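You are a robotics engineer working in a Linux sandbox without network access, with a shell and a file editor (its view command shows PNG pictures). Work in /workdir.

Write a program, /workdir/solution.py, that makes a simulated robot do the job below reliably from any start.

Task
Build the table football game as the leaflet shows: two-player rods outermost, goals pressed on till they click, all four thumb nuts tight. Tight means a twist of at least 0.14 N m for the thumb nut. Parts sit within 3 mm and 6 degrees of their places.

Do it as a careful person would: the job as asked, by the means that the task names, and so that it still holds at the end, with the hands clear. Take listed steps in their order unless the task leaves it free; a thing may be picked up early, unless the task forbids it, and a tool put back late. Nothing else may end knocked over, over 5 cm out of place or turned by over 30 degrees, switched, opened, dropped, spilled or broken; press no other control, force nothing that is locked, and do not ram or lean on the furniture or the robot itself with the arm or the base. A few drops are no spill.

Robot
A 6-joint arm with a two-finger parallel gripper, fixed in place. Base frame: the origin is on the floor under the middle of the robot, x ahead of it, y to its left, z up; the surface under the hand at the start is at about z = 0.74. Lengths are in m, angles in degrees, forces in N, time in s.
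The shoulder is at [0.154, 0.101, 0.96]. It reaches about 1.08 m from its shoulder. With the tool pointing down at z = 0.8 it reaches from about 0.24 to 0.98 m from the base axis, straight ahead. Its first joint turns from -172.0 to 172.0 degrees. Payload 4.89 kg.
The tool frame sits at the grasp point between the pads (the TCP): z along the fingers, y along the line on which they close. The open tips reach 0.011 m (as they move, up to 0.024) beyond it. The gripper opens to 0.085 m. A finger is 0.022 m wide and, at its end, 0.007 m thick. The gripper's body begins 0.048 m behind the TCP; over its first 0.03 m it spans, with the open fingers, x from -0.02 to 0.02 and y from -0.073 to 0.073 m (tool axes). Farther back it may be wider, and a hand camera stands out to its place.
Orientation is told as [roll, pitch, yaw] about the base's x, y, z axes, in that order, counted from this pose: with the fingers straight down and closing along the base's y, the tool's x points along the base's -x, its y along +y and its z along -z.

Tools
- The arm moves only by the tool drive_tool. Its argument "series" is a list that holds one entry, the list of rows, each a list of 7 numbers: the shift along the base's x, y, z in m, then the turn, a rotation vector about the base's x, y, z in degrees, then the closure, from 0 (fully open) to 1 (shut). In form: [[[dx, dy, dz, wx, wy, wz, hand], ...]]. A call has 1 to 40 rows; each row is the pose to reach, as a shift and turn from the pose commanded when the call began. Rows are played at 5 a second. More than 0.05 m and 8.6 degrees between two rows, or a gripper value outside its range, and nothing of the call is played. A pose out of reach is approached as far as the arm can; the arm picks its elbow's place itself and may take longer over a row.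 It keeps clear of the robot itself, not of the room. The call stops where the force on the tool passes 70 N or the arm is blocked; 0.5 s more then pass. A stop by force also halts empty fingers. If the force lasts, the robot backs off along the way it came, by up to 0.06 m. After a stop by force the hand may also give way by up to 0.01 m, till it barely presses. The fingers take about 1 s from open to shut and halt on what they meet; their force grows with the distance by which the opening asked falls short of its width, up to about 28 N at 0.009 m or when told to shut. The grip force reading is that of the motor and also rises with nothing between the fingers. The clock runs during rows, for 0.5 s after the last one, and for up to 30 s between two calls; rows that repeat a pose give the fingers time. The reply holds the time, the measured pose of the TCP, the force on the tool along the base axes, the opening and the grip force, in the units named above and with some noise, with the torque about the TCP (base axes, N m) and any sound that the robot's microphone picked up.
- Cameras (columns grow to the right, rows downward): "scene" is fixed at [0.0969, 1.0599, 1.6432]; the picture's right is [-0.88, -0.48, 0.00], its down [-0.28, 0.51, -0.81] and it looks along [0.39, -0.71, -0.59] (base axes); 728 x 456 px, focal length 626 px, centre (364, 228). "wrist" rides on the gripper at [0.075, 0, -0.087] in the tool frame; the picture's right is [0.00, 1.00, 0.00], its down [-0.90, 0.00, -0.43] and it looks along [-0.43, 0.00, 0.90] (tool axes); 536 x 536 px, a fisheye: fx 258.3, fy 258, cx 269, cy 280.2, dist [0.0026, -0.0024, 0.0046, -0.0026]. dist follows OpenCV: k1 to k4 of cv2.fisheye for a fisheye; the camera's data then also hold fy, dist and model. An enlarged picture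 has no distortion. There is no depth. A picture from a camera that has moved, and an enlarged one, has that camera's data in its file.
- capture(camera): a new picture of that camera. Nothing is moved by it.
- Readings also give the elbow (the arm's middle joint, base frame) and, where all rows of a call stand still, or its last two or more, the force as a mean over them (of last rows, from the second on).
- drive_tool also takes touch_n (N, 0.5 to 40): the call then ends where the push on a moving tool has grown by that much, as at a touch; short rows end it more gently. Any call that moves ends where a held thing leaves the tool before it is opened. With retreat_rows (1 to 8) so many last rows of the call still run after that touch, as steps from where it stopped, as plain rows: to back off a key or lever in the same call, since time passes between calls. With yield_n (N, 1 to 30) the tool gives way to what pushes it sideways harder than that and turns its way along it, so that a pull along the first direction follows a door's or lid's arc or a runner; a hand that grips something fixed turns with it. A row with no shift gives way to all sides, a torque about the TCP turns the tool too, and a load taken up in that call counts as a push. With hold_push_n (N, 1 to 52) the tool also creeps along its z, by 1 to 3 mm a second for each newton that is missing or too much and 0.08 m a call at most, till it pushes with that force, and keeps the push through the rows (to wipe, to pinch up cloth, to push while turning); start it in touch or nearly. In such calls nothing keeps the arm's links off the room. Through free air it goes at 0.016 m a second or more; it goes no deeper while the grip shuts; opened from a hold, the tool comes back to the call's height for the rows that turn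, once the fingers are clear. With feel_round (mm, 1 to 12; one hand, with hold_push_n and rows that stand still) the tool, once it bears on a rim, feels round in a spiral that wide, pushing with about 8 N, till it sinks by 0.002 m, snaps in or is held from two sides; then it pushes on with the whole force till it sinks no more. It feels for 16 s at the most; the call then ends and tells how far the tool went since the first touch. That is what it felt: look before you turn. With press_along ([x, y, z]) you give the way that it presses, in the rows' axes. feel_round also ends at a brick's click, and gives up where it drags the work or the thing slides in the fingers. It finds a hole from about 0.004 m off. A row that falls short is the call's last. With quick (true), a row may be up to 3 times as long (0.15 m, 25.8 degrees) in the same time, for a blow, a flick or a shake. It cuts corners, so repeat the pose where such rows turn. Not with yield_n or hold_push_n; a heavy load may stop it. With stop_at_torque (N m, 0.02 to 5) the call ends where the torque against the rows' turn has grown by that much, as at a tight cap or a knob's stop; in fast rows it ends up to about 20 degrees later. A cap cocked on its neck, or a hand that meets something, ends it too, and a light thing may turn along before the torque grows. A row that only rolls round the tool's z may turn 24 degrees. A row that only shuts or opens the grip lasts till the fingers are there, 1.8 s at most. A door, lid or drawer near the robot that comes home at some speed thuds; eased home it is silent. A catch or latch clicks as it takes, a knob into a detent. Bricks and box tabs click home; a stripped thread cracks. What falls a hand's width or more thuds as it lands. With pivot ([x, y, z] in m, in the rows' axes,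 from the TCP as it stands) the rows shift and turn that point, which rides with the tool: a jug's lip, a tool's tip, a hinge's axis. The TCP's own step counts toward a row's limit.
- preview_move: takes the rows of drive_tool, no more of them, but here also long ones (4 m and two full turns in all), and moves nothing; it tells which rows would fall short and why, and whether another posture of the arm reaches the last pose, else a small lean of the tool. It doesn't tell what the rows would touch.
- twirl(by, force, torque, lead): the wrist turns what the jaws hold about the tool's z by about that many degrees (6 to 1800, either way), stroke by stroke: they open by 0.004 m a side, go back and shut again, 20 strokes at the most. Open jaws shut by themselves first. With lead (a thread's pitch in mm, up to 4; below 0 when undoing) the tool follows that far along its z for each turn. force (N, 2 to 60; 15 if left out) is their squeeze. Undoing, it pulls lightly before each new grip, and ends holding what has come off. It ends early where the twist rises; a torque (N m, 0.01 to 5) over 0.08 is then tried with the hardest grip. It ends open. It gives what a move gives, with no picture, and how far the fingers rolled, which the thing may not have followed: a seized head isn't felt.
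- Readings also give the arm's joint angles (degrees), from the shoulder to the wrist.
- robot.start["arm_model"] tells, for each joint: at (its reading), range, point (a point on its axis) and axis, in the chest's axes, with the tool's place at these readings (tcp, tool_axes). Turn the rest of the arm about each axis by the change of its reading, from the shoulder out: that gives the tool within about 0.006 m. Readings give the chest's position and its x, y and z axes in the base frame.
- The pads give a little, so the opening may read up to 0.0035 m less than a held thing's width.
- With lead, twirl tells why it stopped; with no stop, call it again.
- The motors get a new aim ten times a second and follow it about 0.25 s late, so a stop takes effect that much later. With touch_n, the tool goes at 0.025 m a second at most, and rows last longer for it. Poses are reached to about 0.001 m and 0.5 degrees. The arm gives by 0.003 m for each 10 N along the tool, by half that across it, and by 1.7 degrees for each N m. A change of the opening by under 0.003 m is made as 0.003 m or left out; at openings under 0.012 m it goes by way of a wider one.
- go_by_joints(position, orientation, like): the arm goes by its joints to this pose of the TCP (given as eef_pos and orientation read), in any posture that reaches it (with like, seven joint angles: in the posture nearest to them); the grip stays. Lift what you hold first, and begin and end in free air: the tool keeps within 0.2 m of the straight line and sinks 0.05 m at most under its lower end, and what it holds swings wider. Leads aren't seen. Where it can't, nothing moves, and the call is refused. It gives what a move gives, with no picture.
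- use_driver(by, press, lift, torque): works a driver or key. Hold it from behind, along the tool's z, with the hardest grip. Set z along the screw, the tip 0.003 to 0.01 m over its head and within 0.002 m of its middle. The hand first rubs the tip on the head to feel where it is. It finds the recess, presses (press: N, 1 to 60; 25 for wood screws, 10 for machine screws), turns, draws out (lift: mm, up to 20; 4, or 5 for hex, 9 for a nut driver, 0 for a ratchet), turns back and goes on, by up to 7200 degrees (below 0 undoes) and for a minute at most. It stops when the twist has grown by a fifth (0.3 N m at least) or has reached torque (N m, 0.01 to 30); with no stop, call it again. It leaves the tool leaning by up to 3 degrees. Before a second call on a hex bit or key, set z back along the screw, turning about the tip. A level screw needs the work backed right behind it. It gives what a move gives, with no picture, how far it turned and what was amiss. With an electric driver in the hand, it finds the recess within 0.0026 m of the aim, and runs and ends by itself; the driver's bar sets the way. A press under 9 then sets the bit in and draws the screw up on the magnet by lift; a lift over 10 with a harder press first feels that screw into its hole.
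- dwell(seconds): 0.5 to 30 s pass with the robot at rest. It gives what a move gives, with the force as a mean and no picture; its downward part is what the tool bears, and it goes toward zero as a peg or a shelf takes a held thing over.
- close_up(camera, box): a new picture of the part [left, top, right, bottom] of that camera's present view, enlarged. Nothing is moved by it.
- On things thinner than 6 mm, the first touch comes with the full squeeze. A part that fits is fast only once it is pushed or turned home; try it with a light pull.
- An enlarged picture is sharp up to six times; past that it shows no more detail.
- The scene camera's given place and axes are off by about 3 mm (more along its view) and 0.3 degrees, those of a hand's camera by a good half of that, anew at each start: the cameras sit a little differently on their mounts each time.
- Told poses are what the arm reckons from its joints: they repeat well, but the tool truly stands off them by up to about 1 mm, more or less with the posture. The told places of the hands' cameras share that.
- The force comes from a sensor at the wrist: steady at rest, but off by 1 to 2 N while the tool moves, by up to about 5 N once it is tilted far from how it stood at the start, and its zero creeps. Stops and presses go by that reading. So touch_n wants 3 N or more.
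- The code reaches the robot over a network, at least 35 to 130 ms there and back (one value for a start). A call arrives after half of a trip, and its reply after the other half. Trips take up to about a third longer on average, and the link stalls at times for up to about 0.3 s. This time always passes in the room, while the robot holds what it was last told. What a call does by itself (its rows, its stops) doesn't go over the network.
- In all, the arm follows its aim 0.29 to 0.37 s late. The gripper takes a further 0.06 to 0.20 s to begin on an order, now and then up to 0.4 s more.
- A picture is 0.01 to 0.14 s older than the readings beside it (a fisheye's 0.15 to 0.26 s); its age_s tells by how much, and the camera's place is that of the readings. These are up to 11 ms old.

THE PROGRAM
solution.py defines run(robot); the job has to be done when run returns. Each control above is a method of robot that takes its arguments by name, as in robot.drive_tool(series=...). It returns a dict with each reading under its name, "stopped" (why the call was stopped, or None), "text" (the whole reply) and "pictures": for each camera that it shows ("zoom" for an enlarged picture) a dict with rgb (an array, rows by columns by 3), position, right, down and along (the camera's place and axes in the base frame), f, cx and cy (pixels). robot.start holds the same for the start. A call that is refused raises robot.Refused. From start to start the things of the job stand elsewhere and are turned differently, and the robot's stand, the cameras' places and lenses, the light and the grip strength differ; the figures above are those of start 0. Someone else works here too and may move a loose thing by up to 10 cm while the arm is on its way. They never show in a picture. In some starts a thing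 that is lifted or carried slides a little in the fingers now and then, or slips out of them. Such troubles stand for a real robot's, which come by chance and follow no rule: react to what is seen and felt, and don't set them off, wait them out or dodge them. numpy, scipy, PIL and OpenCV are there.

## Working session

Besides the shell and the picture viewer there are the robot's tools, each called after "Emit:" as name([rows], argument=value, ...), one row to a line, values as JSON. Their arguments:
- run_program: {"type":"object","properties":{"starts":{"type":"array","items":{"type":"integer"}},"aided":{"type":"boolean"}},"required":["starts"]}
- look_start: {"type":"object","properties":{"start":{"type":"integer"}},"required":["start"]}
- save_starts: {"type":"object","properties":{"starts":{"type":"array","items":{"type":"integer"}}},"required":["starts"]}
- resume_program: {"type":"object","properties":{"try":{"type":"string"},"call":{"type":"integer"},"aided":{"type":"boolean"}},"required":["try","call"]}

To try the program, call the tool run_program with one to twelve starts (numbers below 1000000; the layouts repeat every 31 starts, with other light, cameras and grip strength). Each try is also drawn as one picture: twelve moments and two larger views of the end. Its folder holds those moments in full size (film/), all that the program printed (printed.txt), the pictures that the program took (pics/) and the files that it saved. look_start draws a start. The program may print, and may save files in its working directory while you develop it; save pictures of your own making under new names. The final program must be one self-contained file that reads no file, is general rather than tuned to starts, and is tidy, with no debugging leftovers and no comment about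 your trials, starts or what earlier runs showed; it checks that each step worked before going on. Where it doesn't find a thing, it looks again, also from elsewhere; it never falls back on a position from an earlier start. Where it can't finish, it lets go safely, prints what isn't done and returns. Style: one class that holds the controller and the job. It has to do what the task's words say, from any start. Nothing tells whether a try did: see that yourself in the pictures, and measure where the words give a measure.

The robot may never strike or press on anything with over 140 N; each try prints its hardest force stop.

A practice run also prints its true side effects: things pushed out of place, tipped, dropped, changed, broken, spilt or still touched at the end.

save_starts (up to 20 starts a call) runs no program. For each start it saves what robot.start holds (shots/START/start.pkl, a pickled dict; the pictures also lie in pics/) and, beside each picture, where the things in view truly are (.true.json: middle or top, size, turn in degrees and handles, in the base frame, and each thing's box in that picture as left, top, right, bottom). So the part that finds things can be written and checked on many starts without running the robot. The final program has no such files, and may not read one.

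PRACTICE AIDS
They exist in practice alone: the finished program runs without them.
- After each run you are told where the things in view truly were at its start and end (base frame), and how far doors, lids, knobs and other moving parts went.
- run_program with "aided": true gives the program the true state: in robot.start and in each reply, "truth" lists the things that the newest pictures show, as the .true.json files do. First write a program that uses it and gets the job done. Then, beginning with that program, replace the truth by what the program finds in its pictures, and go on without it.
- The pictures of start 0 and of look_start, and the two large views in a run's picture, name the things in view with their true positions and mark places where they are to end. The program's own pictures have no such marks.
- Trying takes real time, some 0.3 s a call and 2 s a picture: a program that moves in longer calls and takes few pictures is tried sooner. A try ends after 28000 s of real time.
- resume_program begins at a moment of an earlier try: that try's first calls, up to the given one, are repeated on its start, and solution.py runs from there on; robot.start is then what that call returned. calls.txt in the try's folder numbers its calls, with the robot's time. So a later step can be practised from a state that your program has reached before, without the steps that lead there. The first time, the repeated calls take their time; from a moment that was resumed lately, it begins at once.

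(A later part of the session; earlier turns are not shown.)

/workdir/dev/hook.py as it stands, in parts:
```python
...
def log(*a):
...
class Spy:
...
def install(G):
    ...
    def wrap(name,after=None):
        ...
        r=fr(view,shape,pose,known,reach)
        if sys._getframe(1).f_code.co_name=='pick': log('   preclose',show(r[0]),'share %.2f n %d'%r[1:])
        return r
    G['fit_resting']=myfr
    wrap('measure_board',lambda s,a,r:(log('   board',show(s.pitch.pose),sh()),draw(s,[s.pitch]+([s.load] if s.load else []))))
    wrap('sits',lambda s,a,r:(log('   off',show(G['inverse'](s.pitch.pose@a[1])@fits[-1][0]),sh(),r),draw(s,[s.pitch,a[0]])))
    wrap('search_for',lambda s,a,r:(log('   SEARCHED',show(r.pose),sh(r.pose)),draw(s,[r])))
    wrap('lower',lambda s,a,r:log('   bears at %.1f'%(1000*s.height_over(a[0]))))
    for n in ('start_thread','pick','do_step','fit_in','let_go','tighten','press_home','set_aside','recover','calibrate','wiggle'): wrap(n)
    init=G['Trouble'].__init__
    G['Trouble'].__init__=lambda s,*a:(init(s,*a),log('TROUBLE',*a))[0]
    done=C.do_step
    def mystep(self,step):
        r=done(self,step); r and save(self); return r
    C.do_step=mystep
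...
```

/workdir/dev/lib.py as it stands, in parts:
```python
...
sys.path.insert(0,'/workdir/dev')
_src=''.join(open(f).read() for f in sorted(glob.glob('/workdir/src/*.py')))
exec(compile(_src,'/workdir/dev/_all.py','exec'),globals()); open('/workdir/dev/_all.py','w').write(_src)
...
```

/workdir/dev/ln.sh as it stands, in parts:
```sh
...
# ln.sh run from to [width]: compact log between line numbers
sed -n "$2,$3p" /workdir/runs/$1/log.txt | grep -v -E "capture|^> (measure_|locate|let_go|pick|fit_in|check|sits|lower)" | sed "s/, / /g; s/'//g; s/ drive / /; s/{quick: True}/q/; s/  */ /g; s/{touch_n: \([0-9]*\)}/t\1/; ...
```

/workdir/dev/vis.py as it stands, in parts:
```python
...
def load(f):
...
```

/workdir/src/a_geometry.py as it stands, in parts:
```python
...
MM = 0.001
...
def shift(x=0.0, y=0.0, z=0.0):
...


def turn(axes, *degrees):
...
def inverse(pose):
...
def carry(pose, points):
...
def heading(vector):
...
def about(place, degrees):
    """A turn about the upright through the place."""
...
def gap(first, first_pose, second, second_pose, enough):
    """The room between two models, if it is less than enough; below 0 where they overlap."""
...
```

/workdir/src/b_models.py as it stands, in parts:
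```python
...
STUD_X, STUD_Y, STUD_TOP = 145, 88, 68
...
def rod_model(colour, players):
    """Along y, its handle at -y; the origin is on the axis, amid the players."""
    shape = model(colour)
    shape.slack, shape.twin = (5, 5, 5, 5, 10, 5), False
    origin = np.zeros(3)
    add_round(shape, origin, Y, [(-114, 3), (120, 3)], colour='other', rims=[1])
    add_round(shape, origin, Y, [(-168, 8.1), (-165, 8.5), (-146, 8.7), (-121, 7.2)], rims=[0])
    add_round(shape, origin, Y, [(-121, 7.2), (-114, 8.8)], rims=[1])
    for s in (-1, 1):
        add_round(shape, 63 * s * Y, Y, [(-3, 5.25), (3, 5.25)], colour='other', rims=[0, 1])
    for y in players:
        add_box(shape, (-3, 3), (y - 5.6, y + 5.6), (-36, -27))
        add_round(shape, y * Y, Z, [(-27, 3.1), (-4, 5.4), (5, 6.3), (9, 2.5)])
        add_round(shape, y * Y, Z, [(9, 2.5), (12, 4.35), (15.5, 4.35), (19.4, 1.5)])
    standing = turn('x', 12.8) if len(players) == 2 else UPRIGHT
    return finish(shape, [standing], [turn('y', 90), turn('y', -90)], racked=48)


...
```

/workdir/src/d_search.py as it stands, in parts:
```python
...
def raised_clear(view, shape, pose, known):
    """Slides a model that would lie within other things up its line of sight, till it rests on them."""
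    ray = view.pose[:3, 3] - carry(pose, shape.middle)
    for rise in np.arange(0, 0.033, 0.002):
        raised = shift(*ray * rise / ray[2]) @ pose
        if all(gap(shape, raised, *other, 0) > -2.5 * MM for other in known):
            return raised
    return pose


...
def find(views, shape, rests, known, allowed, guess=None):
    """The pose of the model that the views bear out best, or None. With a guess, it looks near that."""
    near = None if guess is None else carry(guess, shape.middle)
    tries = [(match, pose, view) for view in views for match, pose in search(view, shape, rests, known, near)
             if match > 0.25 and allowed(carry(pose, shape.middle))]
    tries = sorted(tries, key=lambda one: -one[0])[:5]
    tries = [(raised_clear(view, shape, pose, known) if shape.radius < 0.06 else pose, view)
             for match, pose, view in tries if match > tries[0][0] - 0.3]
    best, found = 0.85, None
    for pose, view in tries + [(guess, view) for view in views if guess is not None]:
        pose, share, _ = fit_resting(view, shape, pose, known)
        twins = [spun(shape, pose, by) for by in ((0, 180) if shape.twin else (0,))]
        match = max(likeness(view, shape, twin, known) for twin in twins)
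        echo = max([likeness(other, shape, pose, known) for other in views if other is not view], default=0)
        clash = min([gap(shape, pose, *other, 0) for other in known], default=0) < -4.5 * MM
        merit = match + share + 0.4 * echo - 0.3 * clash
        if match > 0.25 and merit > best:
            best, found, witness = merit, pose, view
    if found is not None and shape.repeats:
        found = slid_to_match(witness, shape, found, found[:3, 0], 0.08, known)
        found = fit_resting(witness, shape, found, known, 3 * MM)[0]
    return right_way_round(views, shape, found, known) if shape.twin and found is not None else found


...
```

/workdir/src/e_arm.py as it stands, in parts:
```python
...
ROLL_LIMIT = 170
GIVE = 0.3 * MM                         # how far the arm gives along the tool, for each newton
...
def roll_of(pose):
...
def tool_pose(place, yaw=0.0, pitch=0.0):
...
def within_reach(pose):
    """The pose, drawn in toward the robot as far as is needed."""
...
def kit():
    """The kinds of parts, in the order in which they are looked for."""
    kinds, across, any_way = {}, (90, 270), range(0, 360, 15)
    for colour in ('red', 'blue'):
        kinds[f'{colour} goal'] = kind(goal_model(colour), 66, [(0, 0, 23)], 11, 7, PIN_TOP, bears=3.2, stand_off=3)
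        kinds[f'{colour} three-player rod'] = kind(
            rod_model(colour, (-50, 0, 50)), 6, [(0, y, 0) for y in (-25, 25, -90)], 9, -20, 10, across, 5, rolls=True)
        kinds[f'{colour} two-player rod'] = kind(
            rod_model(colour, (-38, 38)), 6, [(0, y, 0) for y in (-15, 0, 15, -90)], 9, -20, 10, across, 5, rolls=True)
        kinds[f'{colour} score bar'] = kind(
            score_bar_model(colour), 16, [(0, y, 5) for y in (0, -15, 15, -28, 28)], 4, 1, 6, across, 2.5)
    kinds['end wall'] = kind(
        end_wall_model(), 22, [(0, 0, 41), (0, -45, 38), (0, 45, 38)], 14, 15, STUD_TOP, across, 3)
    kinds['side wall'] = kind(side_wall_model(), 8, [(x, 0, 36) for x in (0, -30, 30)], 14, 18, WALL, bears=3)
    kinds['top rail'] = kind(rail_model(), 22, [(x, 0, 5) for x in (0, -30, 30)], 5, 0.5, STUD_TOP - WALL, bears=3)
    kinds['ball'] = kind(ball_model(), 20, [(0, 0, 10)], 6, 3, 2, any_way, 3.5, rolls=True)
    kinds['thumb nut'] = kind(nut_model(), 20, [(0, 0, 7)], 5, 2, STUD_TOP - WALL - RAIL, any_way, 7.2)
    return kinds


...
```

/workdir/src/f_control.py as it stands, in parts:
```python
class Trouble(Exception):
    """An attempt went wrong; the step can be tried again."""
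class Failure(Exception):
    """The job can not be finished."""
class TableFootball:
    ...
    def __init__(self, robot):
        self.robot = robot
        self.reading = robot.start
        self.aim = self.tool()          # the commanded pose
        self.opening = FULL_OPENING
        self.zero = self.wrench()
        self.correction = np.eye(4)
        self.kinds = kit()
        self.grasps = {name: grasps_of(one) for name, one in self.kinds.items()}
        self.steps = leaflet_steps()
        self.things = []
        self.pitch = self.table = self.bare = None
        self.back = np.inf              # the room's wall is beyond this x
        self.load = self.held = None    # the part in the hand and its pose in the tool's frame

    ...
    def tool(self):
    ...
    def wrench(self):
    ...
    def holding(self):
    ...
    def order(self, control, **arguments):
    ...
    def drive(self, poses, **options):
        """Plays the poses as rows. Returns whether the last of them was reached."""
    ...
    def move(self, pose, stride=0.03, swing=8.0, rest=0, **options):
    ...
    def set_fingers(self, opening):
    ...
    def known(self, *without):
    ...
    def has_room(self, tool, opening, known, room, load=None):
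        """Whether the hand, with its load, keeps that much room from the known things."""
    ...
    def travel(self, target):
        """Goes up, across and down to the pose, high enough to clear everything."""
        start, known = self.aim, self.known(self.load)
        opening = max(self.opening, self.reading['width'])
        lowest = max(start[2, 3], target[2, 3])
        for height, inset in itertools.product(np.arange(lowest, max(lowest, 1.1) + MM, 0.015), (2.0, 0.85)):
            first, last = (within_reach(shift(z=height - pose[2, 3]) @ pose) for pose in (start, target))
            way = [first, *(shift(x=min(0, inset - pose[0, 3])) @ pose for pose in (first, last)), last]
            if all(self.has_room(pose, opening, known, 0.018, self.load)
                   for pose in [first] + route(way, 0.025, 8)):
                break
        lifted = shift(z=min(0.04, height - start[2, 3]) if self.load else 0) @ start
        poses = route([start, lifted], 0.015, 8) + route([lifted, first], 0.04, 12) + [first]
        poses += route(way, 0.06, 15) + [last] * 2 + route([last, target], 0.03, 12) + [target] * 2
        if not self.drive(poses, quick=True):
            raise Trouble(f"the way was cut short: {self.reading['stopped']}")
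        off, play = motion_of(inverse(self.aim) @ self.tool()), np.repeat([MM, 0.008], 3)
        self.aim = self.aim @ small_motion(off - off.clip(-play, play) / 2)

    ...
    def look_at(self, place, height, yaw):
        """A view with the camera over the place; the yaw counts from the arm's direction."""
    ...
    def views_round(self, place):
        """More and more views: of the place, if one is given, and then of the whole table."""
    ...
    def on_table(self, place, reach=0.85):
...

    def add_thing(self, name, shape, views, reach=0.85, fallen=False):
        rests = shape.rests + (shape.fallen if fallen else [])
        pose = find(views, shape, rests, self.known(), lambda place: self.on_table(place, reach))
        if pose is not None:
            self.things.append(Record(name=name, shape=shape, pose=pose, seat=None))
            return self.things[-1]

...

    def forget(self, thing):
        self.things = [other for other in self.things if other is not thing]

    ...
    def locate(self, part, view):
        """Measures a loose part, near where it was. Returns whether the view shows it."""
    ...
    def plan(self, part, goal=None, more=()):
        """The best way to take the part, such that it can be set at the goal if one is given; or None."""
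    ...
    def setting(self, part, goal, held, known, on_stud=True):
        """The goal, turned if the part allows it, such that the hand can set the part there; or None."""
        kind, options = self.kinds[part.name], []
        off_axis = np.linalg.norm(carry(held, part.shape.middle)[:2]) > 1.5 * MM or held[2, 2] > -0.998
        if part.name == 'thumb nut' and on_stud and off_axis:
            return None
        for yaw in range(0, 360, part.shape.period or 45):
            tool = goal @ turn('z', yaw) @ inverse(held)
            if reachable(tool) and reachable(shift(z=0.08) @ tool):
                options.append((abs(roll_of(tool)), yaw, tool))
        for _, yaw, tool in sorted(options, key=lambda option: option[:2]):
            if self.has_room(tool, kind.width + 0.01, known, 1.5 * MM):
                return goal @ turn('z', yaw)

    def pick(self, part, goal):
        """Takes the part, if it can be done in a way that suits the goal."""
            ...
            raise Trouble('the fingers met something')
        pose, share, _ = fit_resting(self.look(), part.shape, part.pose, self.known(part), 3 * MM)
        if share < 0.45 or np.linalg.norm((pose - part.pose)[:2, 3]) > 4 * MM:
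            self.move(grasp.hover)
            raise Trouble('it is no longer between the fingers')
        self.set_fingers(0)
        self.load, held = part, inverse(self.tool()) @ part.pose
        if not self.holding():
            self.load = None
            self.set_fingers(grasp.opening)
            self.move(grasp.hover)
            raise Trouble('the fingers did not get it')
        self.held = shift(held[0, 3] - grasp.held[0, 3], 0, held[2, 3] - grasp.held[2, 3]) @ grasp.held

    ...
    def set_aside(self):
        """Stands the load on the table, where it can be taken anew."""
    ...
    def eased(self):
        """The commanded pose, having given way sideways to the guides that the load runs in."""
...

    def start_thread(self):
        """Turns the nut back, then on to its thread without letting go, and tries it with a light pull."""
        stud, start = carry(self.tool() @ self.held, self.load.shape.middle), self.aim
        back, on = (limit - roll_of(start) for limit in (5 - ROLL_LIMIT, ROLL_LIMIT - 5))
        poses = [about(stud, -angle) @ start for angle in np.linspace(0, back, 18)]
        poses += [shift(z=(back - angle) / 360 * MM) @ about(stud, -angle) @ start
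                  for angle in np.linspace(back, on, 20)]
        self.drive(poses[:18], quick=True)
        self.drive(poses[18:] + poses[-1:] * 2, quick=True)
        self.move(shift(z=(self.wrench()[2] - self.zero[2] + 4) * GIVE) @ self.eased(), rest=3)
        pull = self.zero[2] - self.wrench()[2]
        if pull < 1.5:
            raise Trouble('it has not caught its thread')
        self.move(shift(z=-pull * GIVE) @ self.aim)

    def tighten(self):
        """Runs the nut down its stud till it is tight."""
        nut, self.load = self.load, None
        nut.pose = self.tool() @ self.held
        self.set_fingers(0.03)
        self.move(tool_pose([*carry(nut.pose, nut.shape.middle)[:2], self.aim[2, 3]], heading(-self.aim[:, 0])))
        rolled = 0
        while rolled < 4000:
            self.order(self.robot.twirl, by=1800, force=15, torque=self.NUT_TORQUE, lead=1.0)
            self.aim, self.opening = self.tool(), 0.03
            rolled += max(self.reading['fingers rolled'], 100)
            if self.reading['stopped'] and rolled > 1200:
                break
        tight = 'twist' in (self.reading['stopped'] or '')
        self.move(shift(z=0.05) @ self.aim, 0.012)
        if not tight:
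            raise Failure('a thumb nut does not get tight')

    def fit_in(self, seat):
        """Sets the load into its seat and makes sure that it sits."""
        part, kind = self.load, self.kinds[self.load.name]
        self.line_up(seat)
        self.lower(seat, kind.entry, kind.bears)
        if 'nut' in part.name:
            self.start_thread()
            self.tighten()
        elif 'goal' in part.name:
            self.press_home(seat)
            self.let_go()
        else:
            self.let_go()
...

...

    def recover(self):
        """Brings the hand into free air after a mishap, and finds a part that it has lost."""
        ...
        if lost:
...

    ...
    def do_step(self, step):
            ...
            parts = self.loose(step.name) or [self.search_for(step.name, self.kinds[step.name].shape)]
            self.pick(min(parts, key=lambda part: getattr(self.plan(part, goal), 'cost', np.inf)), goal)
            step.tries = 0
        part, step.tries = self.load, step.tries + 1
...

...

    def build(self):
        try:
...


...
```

View /workdir/runs/016_start0/film.png

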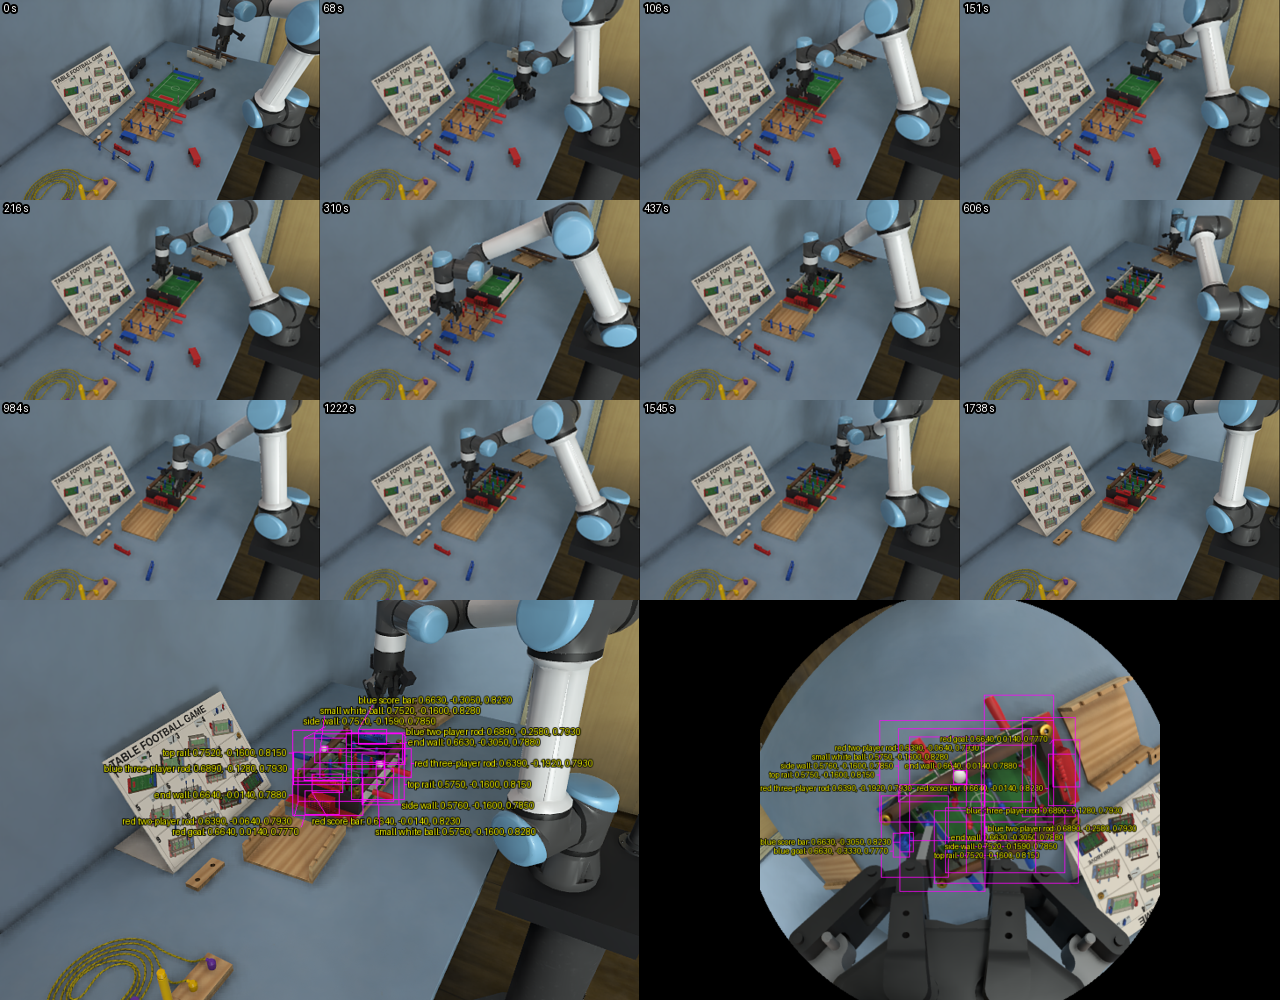

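```bash
cd /workdir && grep -A7 "start_thread" runs/016_start0/log.txt | sed "s/, / /g; s/'//g; s/ drive / /; s/{quick: True}/q/; s/  */ /g" | cut -c1-120 | tail -27; grep twirl runs/015_start[02]/log.txt | grep -v "shut" | sed 's/.*fingers rolled//' | cut -c1-20 | paste -sd' '; grep twirl runs/016_start0/log.txt | cut -c1-20,80-230 | tail -4
```

```text
--
> start_thread
#315 t910.1 18 q [574.7 -13.5 852.0] [0.1 -0.1 148.5] F [-1.3 -0.8 0.4] T [-0.1 0.02 -0.12] w20.7 g28 
#316 t912.9 10 q [575.5 -13.9 851.5] [-0.1 -0.2 -7.5] F [4.1 -2.0 -0.9] T [0.01 -0.02 0.0] w20.7 g28 
#317 t915.5 9 q [574.5 -14.0 851.0] [0.0 0.1 -164.0] F [-1.7 -3.8 0.6] T [-0.1 0.12 0.0] w20.7 g28 
#318 t916.9 3 q [574.6 -13.9 851.0] [0.0 -0.1 178.5] F [-3.32 -1.48 0.62] T [-0.08 -0.02 0.0] w20.7 g27 
#319 t918.5 4 [574.6 -13.9 851.0] [-0.1 -0.2 178.5] F [-2.86 -2.08 -1.64] T [0.04 -0.01 -0.01] w20.7 g28 
#320 t919.5 1 [574.7 -13.9 851.0] [-0.1 -0.2 178.5] F [-2.8 -2.4 -1.8] T [0.06 0.03 -0.01] w20.7 g28 
> tighten
--
> start_thread
#337 t1148.6 18 q [749.3 -13.6 851.0] [0.0 0.0 152.1] F [-1.2 0.4 0.5] T [-0.11 0.02 -0.36] w19.7 g28 
#338 t1151.4 10 q [752.5 -14.4 850.3] [-0.2 -0.1 -3.7] F [3.2 1.0 0.0] T [-0.04 0.02 0.0] w19.7 g28 
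#339 t1154.0 9 q [749.2 -15.1 850.1] [0.1 -0.1 -159.8] F [1.2 -1.9 0.1] T [0.03 -0.11 0.01] w19.7 g27 
#340 t1155.4 3 q [749.1 -14.6 850.0] [0.2 0.0 -177.2] F [2.03 -2.04 0.05] T [0.02 0.01 0.0] w19.7 g28 
#341 t1157.0 4 [749.1 -14.6 850.0] [0.1 0.0 -177.2] F [0.65 -0.79 -2.16] T [-0.03 0.01 -0.03] w19.7 g28 
#342 t1158.0 1 [749.1 -14.6 850.0] [0.1 -0.1 -177.2] F [-0.1 -0.2 -2.6] T [0.0 0.0 -0.03] w19.7 g28 
> tighten
--
> start_thread
#359 t1346.4 18 q [574.8 -304.1 851.9] [-0.1 -0.1 121.6] F [2.7 1.2 1.0] T [-0.06 -0.04 -0.1] w20.7 g28 
#360 t1349.3 10 q [574.3 -303.5 851.5] [-0.2 -0.1 -34.4] F [1.5 -2.5 0.0] T [-0.07 -0.03 -0.01] w20.7 g29 
#361 t1351.9 9 q [574.8 -303.8 851.1] [-0.1 -0.1 168.7] F [3.0 0.9 0.8] T [-0.03 -0.04 0.0] w20.7 g28 
#362 t1353.3 3 q [574.7 -303.9 851.1] [-0.1 -0.1 151.6] F [2.94 1.18 0.9] T [-0.09 -0.02 0.0] w20.7 g28 
#363 t1354.9 4 [574.7 -303.8 851.1] [0.0 -0.1 151.5] F [0.51 0.22 -1.56] T [-0.06 -0.07 -0.04] w20.7 g28 
#364 t1355.8 1 [574.7 -303.8 851.1] [0.0 -0.1 151.5] F [-0.4 0.4 -2.0] T [-0.07 -0.05 -0.04] w20.7 g28 
> tighten
: 150.0 strokes: 2 : 910.0 strokes: 6 : 900.0 strokes: 6 : 201.0 strokes: 4 s : 150.0 strokes: 3 : 1010.0 strokes: 7 : 900.0 strokes: 6 : 116.0 strokes: 4 s : 150.0 strokes: 2 : 150.0 strokes: 2 : 900.0 strokes: 6 : 900.0 strokes: 6 : 269.0 strokes: 4 s : 150.0 strokes: 3 : 1000.0 strokes: 7 : 900.0 strokes: 6 : 120.0 strokes: 3 s
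#367 t1419.8 twirl  .2, -304.0, 850.4] [-0.5, -0.5, 161.4] F [-0.1, 0.57, 0.73] T [-0.11, -0.04, -0.02] w31.6 g0  fingers rolled: 890.0 strokes: 6
#368 t1481.3 twirl  .8, -304.3, 848.4] [-0.9, -0.2, 161.3] F [-0.52, 0.62, 0.3] T [-0.09, -0.09, -0.01] w31.6 g0  fingers rolled: 900.0 strokes: 6
#369 t1545.4 twirl  .7, -304.1, 847.8] [-1.2, -0.4, 150.2] F [-0.33, 0.42, 0.64] T [-0.06, -0.02, -0.04] w31.6 g0  fingers rolled: 721.0 strokes: 7
#370 t1605.9 twirl  .2, -304.0, 847.8] [0.2, -1.1, 59.2] F [-0.17, 0.24, 0.72] T [-0.04, -0.04, -0.04] w29.6 g0 STOP the twist at the wrist rose to the torque asked for fi
```

```bash
cd /workdir && cat > dev/ed.py <<'EOF'
def sub(f,a,b):
    s=open(f).read(); assert s.count(a)==1,(f,a,s.count(a)); open(f,'w').write(s.replace(a,b))
def between(f,a,b,new):
    s=open(f).read(); assert s.count(a)==1,(a,s.count(a)); i=s.index(a); j=s.index(b,i+1) if b else len(s); open(f,'w').write(s[:i]+new+s[j:])
A,B,C,D,E,F=['/workdir/src/'+n for n in ('a_geometry.py','b_models.py','c_vision.py','d_search.py','e_arm.py','f_control.py')]
H='/workdir/dev/hook.py'
EOF
cd dev && python - <<'EOF'
from ed import *
sub(B,"racked=48","racked=50")
sub(E,"[(0, 0, 7)], 5, 2, STUD_TOP","[(0, 0, 7)], 4, 3, STUD_TOP")
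sub(D,'''        raised = shift(*ray * rise / ray[2]) @ pose
        if all(gap(shape, raised, *other, 0) > -2.5 * MM for other in known):
            return raised
''','''        if all(gap(shape, shift(*ray * rise / ray[2]) @ pose, *other, 0) > -2.5 * MM for other in known):
            return shift(*ray * (rise and rise + 2 * MM) / ray[2]) @ pose
''')
sub(D,"        if match > 0.25 and merit > best:","        if match > 0.25 and merit > best and (guess is None or share > 0.55):")
between(F,"    def start_thread(self):","    def fit_in(",'''    def start_thread(self):
        """Turns the nut on to its thread without letting go, and tries it with a light pull."""
        stud = carry(self.tool() @ self.held, self.load.shape.middle)
        poses = [shift(z=-angle / 360 * MM) @ about(stud, -angle) @ self.aim
                 for angle in np.linspace(0, ROLL_LIMIT - 5 - roll_of(self.aim), 24)]
        self.drive(poses + poses[-1:] * 2, quick=True)
        for _ in range(5):
            self.move(shift(z=0.7 * MM) @ self.eased(), rest=2)
            pull = self.zero[2] - self.wrench()[2]
            if pull > 2.2:
                return self.move(shift(z=-pull * GIVE) @ self.aim)
        raise Trouble('it has not caught its thread')

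    def is_tight(self):
        """Grips the nut, and measures the twist that it bears."""
        start = self.aim
        self.set_fingers(0)
        before = self.wrench()[5]
        for _ in range(8):
            self.move(self.aim @ turn('z', 1), rest=2)
            twist = self.wrench()[5] - before
            if twist > 0.8 * self.NUT_TORQUE:
                break
        self.set_fingers(0.03)
        self.move(start)
        return twist > 0.8 * self.NUT_TORQUE

    def tighten(self):
        """Runs the nut down its stud till it is tight."""
        nut, self.load = self.load, None
        stud = carry(self.tool() @ self.held, nut.shape.middle)
        self.set_fingers(0.03)
        for _ in range(8):
            self.move(tool_pose([*stud[:2], self.aim[2, 3]], heading(-self.aim[:, 0])))
            self.order(self.robot.twirl, by=1800, force=15, torque=self.NUT_TORQUE, lead=1.0)
            self.aim = self.tool()
            if self.reading['stopped'] and self.is_tight():
                return self.move(shift(z=0.05) @ self.aim, 0.012)
        raise Failure('a thumb nut does not get tight')

''')
sub(F,'''        if part.name == 'thumb nut' and on_stud and off_axis:
            return None
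''','''        screws = on_stud and part.name == 'thumb nut'
        if screws and off_axis:
            return None
''')
sub(F,"options.append((abs(roll_of(tool)), yaw, tool))","options.append((roll_of(tool) if screws else abs(roll_of(tool)), yaw, tool))")
between(F,"    def add_thing(","    def forget(",'''    def add_thing(self, name, shape, views, reach=0.85, fallen=False, mistaken=()):
        rests = shape.rests + (shape.fallen if fallen else [])
        pose = find(views, shape, rests, [*self.known(), *mistaken], lambda place: self.on_table(place, reach))
        if pose is not None:
            self.things.append(Record(name=name, shape=shape, pose=pose, seat=None))
            return self.things[-1]

    def search_for(self, name, shape, place=None):
        """Looks for a thing from one place after another, and makes sure of it from close by."""
        mistaken = []
        for view in self.views_round(place):
            while len(mistaken) < 12 and (thing := self.add_thing(name, shape, [view], 0.85, True, mistaken)):
                if self.locate(thing, self.look_at(thing.pose[:3, 3], 0.14 + shape.radius / 2, 0)):
                    return thing
                self.forget(thing)
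                mistaken.append((shape, thing.pose))
        raise Trouble(f'the {name} is not to be seen')

''')
sub(F,'''            self.pick(min(parts, key=lambda part: getattr(self.plan(part, goal), 'cost', np.inf)), goal)
''','''            parts = [part for part in parts if self.on_board(part)] or parts
            self.pick(min(parts, key=lambda part: getattr(self.plan(part, goal), 'cost', np.inf)), goal)
''')
sub(F,'''    def recover(self):''','''    def on_board(self, thing):
        place = carry(inverse(self.pitch.pose) @ thing.pose, thing.shape.middle)
        return (np.abs(place[:2]) < self.pitch.shape.high[:2]).all()

    def recover(self):''')
sub(F,'''        self.load = None
        self.move(within_reach(shift(z=0.1) @ self.aim))
''','''        self.retire()
''')
sub(F,'''    def build(self):''','''    def retire(self):
        """Sets down what is still in the hand, and takes the hand clear."""
        for _ in range(3):
            try:
                if self.load and self.holding():
                    self.set_aside()
                self.load = None
                self.move(within_reach(shift(z=0.1) @ self.aim))
                return
            except Trouble as trouble:
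                print(trouble)

    def build(self):''')
sub(F,'''        if not self.drive(poses, quick=True):
            raise Trouble(f"the way''','''        if not self.drive(poses, quick=True):
            self.headroom = min(self.headroom + 0.02, 0.06)
            raise Trouble(f"the way''')
sub(F,"self.has_room(pose, opening, known, 0.018, self.load)","self.has_room(pose, opening, known, self.headroom, self.load)")
sub(F,"        self.back = np.inf  ","        self.headroom = 0.018           # the room kept on the way from place to place\n        self.back = np.inf  ")
sub(H,"for n in ('start_thread',","wrap('is_tight',lambda s,a,r:log('   tight',r))\n    for n in ('start_thread',")
EOF
cd .. && dev/build.sh dev/t1.py && python -m pyflakes solution.py; python -c "import ast;ast.parse(open('solution.py').read())"; free -m; cat > dev/sm.sh <<'EOF'
#!/bin/bash
# sm.sh run : one line per event of note
for r in "$@"; do echo "== $r: $(grep -c SAVED runs/$r/log.txt) saved"; awk '/^> do_step/{s=$3" "$4" "$5} /^#[0-9]/{n=$1} /TROUBLE|SEARCHED|NOTFOUND|REFUSED|tight False|^> set_aside/{print NR, n, s":", $0}' runs/$r/log.txt | sed 's/  */ /g' | cut -c1-150; done
EOF
chmod +x dev/sm.sh
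```

```text
               total        used        free      shared  buff/cache   available
Mem:            3984         266        3811          13          62        3718
Swap:              0           0           0
python3.13: No module named pyflakes
```

Emit:
run_program(starts=[3,4,5,6,7,8,9,11])

```text
start 3: the program ran to its end; ended at 1512 s after 462 calls; force stops 0; side effects: none; picture: runs/017_start3/film.png
truly, at the start (base frame, m): end wall middle [0.608, -0.463, 0.768], turned 72.0 degrees; side wall middle [0.606, -0.567, 0.773], turned -6.0 degrees; top rail middle [0.595, -0.676, 0.769], turned -6.0 degrees; red score bar middle [0.456, 0.247, 0.753], turned 110.0 degrees; small white ball middle [0.675, 0.374, 0.75], turned -142.0 degrees; end wall middle [0.896, -0.535, 0.768], turned 29.0 degrees; side wall middle [0.6, -0.622, 0.773], turned -6.0 degrees; top rail middle [0.589, -0.73, 0.769], turned -6.0 degrees; blue score bar middle [0.523, 0.437, 0.753], turned -126.0 degrees; small white ball middle [0.566, 0.291, 0.75], turned -103.0 degrees; red two-player rod middle [0.622, 0.094, 0.78], turned -91.0 degrees; blue three-player rod middle [0.624, 0.194, 0.78], turned -91.0 degrees; red three-player rod middle [0.621, 0.044, 0.78], turned -91.0 degrees; blue two-player rod middle [0.623, 0.144, 0.78], turned -91.0 degrees; red goal middle [0.328, 0.289, 0.757], turned 70.0 degrees; blue goal middle [0.654, 0.27, 0.757], turned -87.0 degrees
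truly, at the end (base frame, m): end wall middle [0.664, -0.065, 0.788], turned -90.0 degrees; side wall middle [0.752, -0.21, 0.785], turned -90.0 degrees; top rail middle [0.751, -0.21, 0.815], turned 90.0 degrees; red score bar middle [0.664, -0.065, 0.823], turned -90.0 degrees; small white ball middle [0.751, -0.21, 0.828], turned 126.0 degrees; end wall middle [0.663, -0.355, 0.788], turned 90.0 degrees; side wall middle [0.576, -0.21, 0.785], turned 90.0 degrees; top rail middle [0.576, -0.21, 0.815], turned 90.0 degrees; blue score bar middle [0.663, -0.355, 0.823], turned -90.0 degrees; small white ball middle [0.576, -0.21, 0.828], turned -147.0 degrees; red two-player rod middle [0.639, -0.115, 0.793], turned -90.0 degrees; blue three-player rod middle [0.689, -0.178, 0.793], turned 90.0 degrees; red three-player rod middle [0.639, -0.243, 0.793], turned -90.0 degrees; blue two-player rod middle [0.689, -0.306, 0.793], turned 90.0 degrees; red goal middle [0.663, -0.036, 0.777], turned -90.0 degrees; blue goal middle [0.663, -0.383, 0.777], turned -90.0 degrees
thumb nut: it is no longer between the fingers
Not done: []

start 4: the program ran to its end; ended at 1430 s after 432 calls; force stops 0; side effects: none; picture: runs/017_start4/film.png
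truly, at the start (base frame, m): end wall middle [0.573, -0.196, 0.768], turned 91.0 degrees; side wall middle [0.604, -0.34, 0.773], turned 0.0 degrees; top rail middle [0.605, -0.45, 0.769], turned 0.0 degrees; red score bar middle [0.585, 0.541, 0.753], turned -60.0 degrees; small white ball middle [0.611, 0.683, 0.75], turned -99.0 degrees; end wall middle [0.689, -0.264, 0.768], turned -89.0 degrees; side wall middle [0.605, -0.396, 0.773], turned 0.0 degrees; top rail middle [0.605, -0.504, 0.769], turned 0.0 degrees; blue score bar middle [0.467, 0.599, 0.753], turned -119.0 degrees; small white ball middle [0.719, 0.545, 0.75], turned -144.0 degrees; red two-player rod middle [0.674, 0.35, 0.78], turned -86.0 degrees; blue three-player rod middle [0.666, 0.449, 0.78], turned -86.0 degrees; red three-player rod middle [0.677, 0.3, 0.78], turned -86.0 degrees; blue two-player rod middle [0.67, 0.399, 0.78], turned -86.0 degrees; red goal middle [0.436, 0.466, 0.757], turned -148.0 degrees; blue goal middle [0.507, 0.688, 0.757], turned 70.0 degrees
truly, at the end (base frame, m): end wall middle [0.664, -0.106, 0.788], turned 90.0 degrees; side wall middle [0.751, 0.04, 0.785], turned -90.0 degrees; top rail middle [0.751, 0.039, 0.815], turned 90.0 degrees; red score bar middle [0.663, 0.184, 0.823], turned -90.0 degrees; small white ball middle [0.576, 0.04, 0.828], turned -143.0 degrees; end wall middle [0.663, 0.184, 0.788], turned -90.0 degrees; side wall middle [0.576, 0.039, 0.785], turned 90.0 degrees; top rail middle [0.576, 0.04, 0.815], turned 90.0 degrees; blue score bar middle [0.663, -0.105, 0.823], turned -90.0 degrees; small white ball middle [0.751, 0.039, 0.828], turned 123.0 degrees; red two-player rod middle [0.638, 0.135, 0.793], turned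 -90.0 degrees; blue three-player rod middle [0.69, 0.072, 0.793], turned 90.0 degrees; red three-player rod middle [0.638, 0.008, 0.793], turned -90.0 degrees; blue two-player rod middle [0.689, -0.056, 0.793], turned 90.0 degrees; red goal middle [0.663, 0.213, 0.777], turned -90.0 degrees; blue goal middle [0.663, -0.134, 0.777], turned -90.0 degrees
Not done: []

start 5: the program ran to its end; ended at 1247 s after 418 calls; force stops 0; side effects: none; picture: runs/017_start5/film.png
truly, at the start (base frame, m): end wall middle [0.885, -0.356, 0.768], turned -20.0 degrees; side wall middle [0.588, -0.465, 0.773], turned -4.0 degrees; top rail middle [0.581, -0.575, 0.769], turned -4.0 degrees; red score bar middle [0.715, 0.437, 0.753], turned -9.0 degrees; small white ball middle [0.704, 0.554, 0.75], turned 92.0 degrees; end wall middle [0.427, -0.234, 0.768], turned -168.0 degrees; side wall middle [0.584, -0.521, 0.773], turned -4.0 degrees; top rail middle [0.577, -0.629, 0.769], turned -4.0 degrees; blue score bar middle [0.391, 0.299, 0.753], turned -4.0 degrees; small white ball middle [0.771, 0.541, 0.75], turned 120.0 degrees; red two-player rod middle [0.656, 0.244, 0.78], turned -93.0 degrees; blue three-player rod middle [0.662, 0.344, 0.78], turned -93.0 degrees; red three-player rod middle [0.461, 0.028, 0.768], turned -16.0 degrees; blue two-player rod middle [0.659, 0.294, 0.78], turned -93.0 degrees; red goal middle [0.586, 0.414, 0.757], turned -88.0 degrees; blue goal middle [0.435, 0.451, 0.757], turned -145.0 degrees
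truly, at the end (base frame, m): end wall middle [0.663, 0.085, 0.788], turned -90.0 degrees; side wall middle [0.751, -0.06, 0.785], turned -90.0 degrees; top rail middle [0.751, -0.06, 0.815], turned 90.0 degrees; red score bar middle [0.715, 0.437, 0.753], turned -9.0 degrees; small white ball middle [0.704, 0.554, 0.75], turned 92.0 degrees; end wall middle [0.663, -0.205, 0.788], turned 90.0 degrees; side wall middle [0.575, -0.06, 0.785], turned 90.0 degrees; top rail middle [0.575, -0.061, 0.815], turned 90.0 degrees; blue score bar middle [0.391, 0.299, 0.753], turned -4.0 degrees; small white ball middle [0.771, 0.541, 0.75], turned 120.0 degrees; red two-player rod middle [0.638, 0.035, 0.793], turned -90.0 degrees; blue three-player rod middle [0.689, -0.028, 0.793], turned 90.0 degrees; red three-player rod middle [0.638, -0.092, 0.793], turned -90.0 degrees; blue two-player rod middle [0.689, -0.156, 0.793], turned 90.0 degrees; red goal middle [0.663, 0.113, 0.777], turned -90.0 degrees; blue goal middle [0.663, -0.234, 0.777], turned -90.0 degrees
thumb nut: it is no longer between the fingers
thumb nut: it is no longer between the fingers
thumb nut: it is no longer between the fingers
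thumb nut: it is no longer between the fingers
thumb nut: it is no longer between the fingers
thumb nut: it is no longer between the fingers
thumb nut: it is no longer between the fingers
thumb nut: it is no longer between the fingers
thumb nut: it is no longer between the fingers
thumb nut: it is no longer between the fingers
thumb nut: it is no longer between the fingers
thumb nut: it is no longer between the fingers
thumb nut: it is no longer between the fingers
thumb nut: giving up
Not done: ['thumb nut', 'red score bar', 'blue score bar', 'ball', 'ball']

start 6: the program ran to its end; ended at 371 s after 167 calls; force stops 0; side effects: none; picture: runs/017_start6/film.png
truly, at the start (base frame, m): end wall middle [0.555, -0.294, 0.768], turned 89.0 degrees; side wall middle [0.595, -0.428, 0.773], turned 0.0 degrees; top rail middle [0.595, -0.538, 0.769], turned 0.0 degrees; red score bar middle [0.678, 0.522, 0.753], turned 176.0 degrees; small white ball middle [0.799, 0.435, 0.762], turned 17.0 degrees; end wall middle [0.733, -0.338, 0.768], turned -88.0 degrees; side wall middle [0.595, -0.484, 0.773], turned 0.0 degrees; top rail middle [0.595, -0.592, 0.769], turned 0.0 degrees; blue score bar middle [0.459, 0.517, 0.753], turned -86.0 degrees; small white ball middle [0.802, 0.124, 0.75], turned -126.0 degrees; red two-player rod middle [0.601, 0.446, 0.771], turned 93.0 degrees; blue three-player rod middle [0.669, 0.364, 0.78], turned -91.0 degrees; red three-player rod middle [0.489, 0.025, 0.768], turned 8.0 degrees; blue two-player rod middle [0.668, 0.314, 0.78], turned -91.0 degrees; red goal middle [0.473, 0.582, 0.757], turned -111.0 degrees; blue goal middle [0.831, 0.616, 0.757], turned 122.0 degrees
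truly, at the end (base frame, m): side wall middle [0.751, -0.06, 0.785], turned -90.0 degrees; top rail middle [0.595, -0.538, 0.769], turned 0.0 degrees; red score bar middle [0.678, 0.522, 0.753], turned 176.0 degrees; small white ball middle [0.799, 0.435, 0.762], turned 17.0 degrees; end wall middle [0.662, 0.085, 0.788], turned -90.0 degrees; side wall middle [0.575, -0.06, 0.785], turned 90.0 degrees; top rail middle [0.595, -0.592, 0.769], turned 0.0 degrees; blue score bar middle [0.459, 0.517, 0.753], turned -86.0 degrees; small white ball middle [0.802, 0.124, 0.75], turned -126.0 degrees; red two-player rod middle [0.601, 0.446, 0.771], turned 93.0 degrees; blue three-player rod middle [0.669, 0.364, 0.78], turned -91.0 degrees; red three-player rod middle [0.489, 0.025, 0.768], turned 8.0 degrees; blue two-player rod middle [0.668, 0.314, 0.78], turned -91.0 degrees; red goal middle [0.663, 0.113, 0.777], turned -90.0 degrees; blue goal middle [0.831, 0.616, 0.757], turned 122.0 degrees; thumb nut middle [0.881, -0.103, 0.746], turned -126.0 degrees
side wall: it does not go in
side wall: it has slid in the fingers
blue goal: there is no way to hold it
blue goal: there is no way to hold it
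blue goal: there is no way to hold it
blue goal: there is no way to hold it
blue goal: there is no way to hold it
blue goal: there is no way to hold it
blue goal: there is no way to hold it
blue goal: there is no way to hold it
blue goal: there is no way to hold it
blue goal: there is no way to hold it
blue goal: there is no way to hold it
blue goal: there is no way to hold it
blue goal: giving up
Not done: ['blue goal', 'red three-player rod', 'red two-player rod', 'blue three-player rod', 'blue two-player rod', 'top rail', 'top rail', 'thumb nut', 'thumb nut', 'thumb nut', 'thumb nut', 'red score bar', 'blue score bar', 'ball', 'ball']

start 7: the program ran to its end; ended at 588 s after 239 calls; force stops 0; side effects: tf side0 is still touched; picture: runs/017_start7/film.png
truly, at the start (base frame, m): end wall middle [0.96, -0.263, 0.768], turned 173.0 degrees; side wall middle [0.671, -0.609, 0.773], turned -10.0 degrees; top rail middle [0.651, -0.717, 0.769], turned -10.0 degrees; red score bar middle [0.558, 0.311, 0.753], turned 12.0 degrees; small white ball middle [0.719, 0.375, 0.75], turned -145.0 degrees; end wall middle [0.724, -0.523, 0.768], turned -81.0 degrees; side wall middle [0.661, -0.664, 0.773], turned -10.0 degrees; top rail middle [0.642, -0.77, 0.769], turned -10.0 degrees; blue score bar middle [0.417, 0.19, 0.753], turned -173.0 degrees; small white ball middle [0.762, 0.316, 0.762], turned 38.0 degrees; red two-player rod middle [0.656, 0.089, 0.78], turned -84.0 degrees; blue three-player rod middle [0.646, 0.189, 0.78], turned -84.0 degrees; red three-player rod middle [0.662, 0.039, 0.78], turned -84.0 degrees; blue two-player rod middle [0.651, 0.139, 0.78], turned -84.0 degrees; red goal middle [0.453, 0.378,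 0.757], turned 165.0 degrees; blue goal middle [0.674, 0.275, 0.757], turned -104.0 degrees
truly, at the end (base frame, m): end wall middle [0.663, -0.356, 0.788], turned -90.0 degrees; side wall middle [0.721, -0.449, 0.766], turned 0.0 degrees; top rail middle [0.651, -0.717, 0.769], turned -10.0 degrees; red score bar middle [0.558, 0.311, 0.753], turned 12.0 degrees; small white ball middle [0.719, 0.375, 0.75], turned -145.0 degrees; end wall middle [0.663, -0.065, 0.788], turned -90.0 degrees; side wall middle [0.661, -0.664, 0.773], turned -10.0 degrees; top rail middle [0.642, -0.77, 0.769], turned -10.0 degrees; blue score bar middle [0.417, 0.19, 0.753], turned -173.0 degrees; small white ball middle [0.762, 0.316, 0.762], turned 38.0 degrees; red two-player rod middle [0.656, 0.089, 0.78], turned -84.0 degrees; blue three-player rod middle [0.646, 0.189, 0.78], turned -84.0 degrees; red three-player rod middle [0.662, 0.039, 0.78], turned -84.0 degrees; blue two-player rod middle [0.651, 0.139, 0.78], turned -84.0 degrees; red goal middle [0.453, 0.378, 0.757], turned 165.0 degrees; blue goal middle [0.674, 0.275, 0.757], turned -104.0 degrees
side wall: it has left the fingers
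side wall: it does not go in
side wall: it has slid in the fingers
side wall: it does not go in
side wall: it does not go in
side wall: it does not go in
side wall: it does not go in
side wall: it met nothing at its seat
side wall: it met nothing at its seat
side wall: it met nothing at its seat
side wall: it met nothing at its seat
side wall: giving up
it met nothing at its seat
it met nothing at its seat
it met nothing at its seat
Not done: ['side wall', 'side wall', 'red goal', 'blue goal', 'red three-player rod', 'red two-player rod', 'blue three-player rod', 'blue two-player rod', 'top rail', 'top rail', 'thumb nut', 'thumb nut', 'thumb nut', 'thumb nut', 'red score bar', 'blue score bar', 'ball', 'ball']

start 8: the program ran to its end; ended at 1694 s after 537 calls; force stops 0; side effects: none; picture: runs/017_start8/film.png
truly, at the start (base frame, m): end wall middle [0.627, -0.351, 0.768], turned 100.0 degrees; side wall middle [0.656, -0.43, 0.773], turned 3.0 degrees; top rail middle [0.662, -0.54, 0.769], turned 3.0 degrees; red score bar middle [0.781, 0.573, 0.753], turned -170.0 degrees; small white ball middle [0.611, 0.504, 0.75], turned 53.0 degrees; end wall middle [0.797, -0.163, 0.768], turned 177.0 degrees; side wall middle [0.659, -0.486, 0.773], turned 3.0 degrees; top rail middle [0.665, -0.594, 0.769], turned 3.0 degrees; blue score bar middle [0.508, 0.569, 0.753], turned 85.0 degrees; small white ball middle [0.704, 0.486, 0.75], turned -146.0 degrees; red two-player rod middle [0.66, 0.23, 0.78], turned -89.0 degrees; blue three-player rod middle [0.658, 0.33, 0.78], turned -89.0 degrees; red three-player rod middle [0.482, 0.042, 0.768], turned 8.0 degrees; blue two-player rod middle [0.659, 0.28, 0.78], turned -89.0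 degrees; red goal middle [0.431, 0.451, 0.757], turned 159.0 degrees; blue goal middle [0.664, 0.413, 0.757], turned -84.0 degrees
truly, at the end (base frame, m): end wall middle [0.663, -0.205, 0.788], turned 90.0 degrees; side wall middle [0.752, -0.06, 0.785], turned -90.0 degrees; top rail middle [0.751, -0.061, 0.815], turned 89.0 degrees; red score bar middle [0.664, 0.084, 0.823], turned -90.0 degrees; small white ball middle [0.575, -0.06, 0.828], turned 8.0 degrees; end wall middle [0.665, 0.085, 0.788], turned -90.0 degrees; side wall middle [0.576, -0.06, 0.785], turned 90.0 degrees; top rail middle [0.575, -0.06, 0.815], turned 89.0 degrees; blue score bar middle [0.663, -0.205, 0.823], turned -90.0 degrees; small white ball middle [0.751, -0.061, 0.828], turned -57.0 degrees; red two-player rod middle [0.638, 0.036, 0.793], turned -90.0 degrees; blue three-player rod middle [0.689, -0.028, 0.793], turned 89.0 degrees; red three-player rod middle [0.638, -0.091, 0.793], turned -90.0 degrees; blue two-player rod middle [0.688, -0.156, 0.793], turned 90.0 degrees; red goal middle [0.664, 0.113, 0.777], turned -90.0 degrees; blue goal middle [0.663, -0.234, 0.777], turned -90.0 degrees
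end wall: it has left the fingers
blue score bar: it has slid in the fingers
Not done: []

start 9: the program ran to its end; ended at 813 s after 315 calls; force stops 0; side effects: none; picture: runs/017_start9/film.png
truly, at the start (base frame, m): end wall middle [0.516, -0.104, 0.768], turned 28.0 degrees; side wall middle [0.606, -0.43, 0.773], turned -3.0 degrees; top rail middle [0.599, -0.54, 0.769], turned -3.0 degrees; red score bar middle [0.475, 0.15, 0.753], turned -140.0 degrees; small white ball middle [0.756, 0.386, 0.75], turned 105.0 degrees; end wall middle [0.979, -0.426, 0.768], turned -67.0 degrees; side wall middle [0.602, -0.486, 0.773], turned -3.0 degrees; top rail middle [0.596, -0.594, 0.769], turned -3.0 degrees; blue score bar middle [0.592, 0.45, 0.753], turned 174.0 degrees; small white ball middle [0.771, 0.346, 0.75], turned 158.0 degrees; red two-player rod middle [0.697, 0.15, 0.78], turned -90.0 degrees; blue three-player rod middle [0.697, 0.25, 0.78], turned -90.0 degrees; red three-player rod middle [0.697, 0.1, 0.78], turned -90.0 degrees; blue two-player rod middle [0.697, 0.2, 0.78], turned -90.0 degrees; red goal middle [0.67, 0.332, 0.757], turned -106.0 degrees; blue goal middle [0.744, 0.5, 0.757], turned 131.0 degrees
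truly, at the end (base frame, m): end wall middle [0.712, -0.016, 0.788], turned -90.0 degrees; side wall middle [0.801, -0.161, 0.785], turned 90.0 degrees; top rail middle [0.801, -0.161, 0.815], turned 90.0 degrees; red score bar middle [0.475, 0.15, 0.753], turned -140.0 degrees; small white ball middle [0.756, 0.386, 0.75], turned 105.0 degrees; end wall middle [0.714, -0.305, 0.788], turned 90.0 degrees; side wall middle [0.625, -0.161, 0.785], turned 90.0 degrees; top rail middle [0.626, -0.161, 0.815], turned 90.0 degrees; blue score bar middle [0.592, 0.45, 0.753], turned 174.0 degrees; small white ball middle [0.771, 0.346, 0.75], turned 158.0 degrees; red two-player rod middle [0.688, -0.065, 0.793], turned -90.0 degrees; blue three-player rod middle [0.739, -0.128, 0.793], turned 90.0 degrees; red three-player rod middle [0.688, -0.193, 0.793], turned -90.0 degrees; blue two-player rod middle [0.739, -0.256, 0.793], turned 90.0 degrees; red goal middle [0.713, 0.013, 0.777], turned -90.0 degrees; blue goal middle [0.713, -0.334, 0.777], turned -90.0 degrees
thumb nut: it is no longer between the fingers
thumb nut: there is no way to hold it
thumb nut: there is no way to hold it
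thumb nut: there is no way to hold it
thumb nut: there is no way to hold it
thumb nut: there is no way to hold it
thumb nut: there is no way to hold it
thumb nut: there is no way to hold it
thumb nut: there is no way to hold it
thumb nut: there is no way to hold it
thumb nut: there is no way to hold it
thumb nut: there is no way to hold it
thumb nut: there is no way to hold it
thumb nut: there is no way to hold it
thumb nut: giving up
Not done: ['thumb nut', 'thumb nut', 'thumb nut', 'red score bar', 'blue score bar', 'ball', 'ball']

start 11: the program ran to its end; ended at 880 s after 367 calls; force stops 0; side effects: none; picture: runs/017_start11/film.png
truly, at the start (base frame, m): end wall middle [0.637, -0.488, 0.768], turned 91.0 degrees; side wall middle [0.639, -0.576, 0.773], turned -11.0 degrees; top rail middle [0.617, -0.684, 0.769], turned -11.0 degrees; red score bar middle [0.649, 0.445, 0.753], turned 93.0 degrees; small white ball middle [0.917, 0.461, 0.75], turned -20.0 degrees; end wall middle [0.937, -0.514, 0.768], turned 110.0 degrees; side wall middle [0.628, -0.631, 0.773], turned -11.0 degrees; top rail middle [0.607, -0.737, 0.769], turned -11.0 degrees; blue score bar middle [0.554, 0.368, 0.753], turned -68.0 degrees; small white ball middle [0.769, 0.408, 0.75], turned -156.0 degrees; red two-player rod middle [0.716, 0.094, 0.78], turned -80.0 degrees; blue three-player rod middle [0.7, 0.193, 0.78], turned -80.0 degrees; red three-player rod middle [0.519, 0.138, 0.768], turned -3.0 degrees; blue two-player rod middle [0.708, 0.144, 0.78], turned -80.0 degrees; red goal middle [0.608, 0.307, 0.757], turned -88.0 degrees; blue goal middle [0.726, 0.306, 0.757], turned -24.0 degrees
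truly, at the end (base frame, m): end wall middle [0.712, -0.065, 0.788], turned -90.0 degrees; side wall middle [0.801, -0.21, 0.785], turned -90.0 degrees; top rail middle [0.801, -0.211, 0.815], turned 90.0 degrees; red score bar middle [0.649, 0.445, 0.753], turned 93.0 degrees; small white ball middle [0.917, 0.461, 0.75], turned -20.0 degrees; end wall middle [0.713, -0.356, 0.788], turned 90.0 degrees; side wall middle [0.625, -0.211, 0.785], turned 90.0 degrees; top rail middle [0.626, -0.211, 0.815], turned 90.0 degrees; blue score bar middle [0.554, 0.368, 0.753], turned -68.0 degrees; small white ball middle [0.769, 0.408, 0.75], turned -156.0 degrees; red two-player rod middle [0.687, -0.114, 0.793], turned -90.0 degrees; blue three-player rod middle [0.738, -0.178, 0.793], turned 90.0 degrees; red three-player rod middle [0.687, -0.243, 0.793], turned -90.0 degrees; blue two-player rod middle [0.738, -0.306, 0.793], turned 90.0 degrees; red goal middle [0.713, -0.037, 0.777], turned -90.0 degrees; blue goal middle [0.713, -0.384, 0.777], turned -90.0 degrees
side wall: it does not go in
side wall: it has slid in the fingers
thumb nut: it is no longer between the fingers
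thumb nut: it is no longer between the fingers
thumb nut: it is no longer between the fingers
thumb nut: it is no longer between the fingers
thumb nut: it is no longer between the fingers
thumb nut: it is no longer between the fingers
thumb nut: it is no longer between the fingers
thumb nut: it is no longer between the fingers
thumb nut: it is no longer between the fingers
thumb nut: it is no longer between the fingers
thumb nut: it is no longer between the fingers
thumb nut: it is no longer between the fingers
thumb nut: giving up
Not done: ['thumb nut', 'thumb nut', 'thumb nut', 'red score bar', 'blue score bar', 'ball', 'ball']
```

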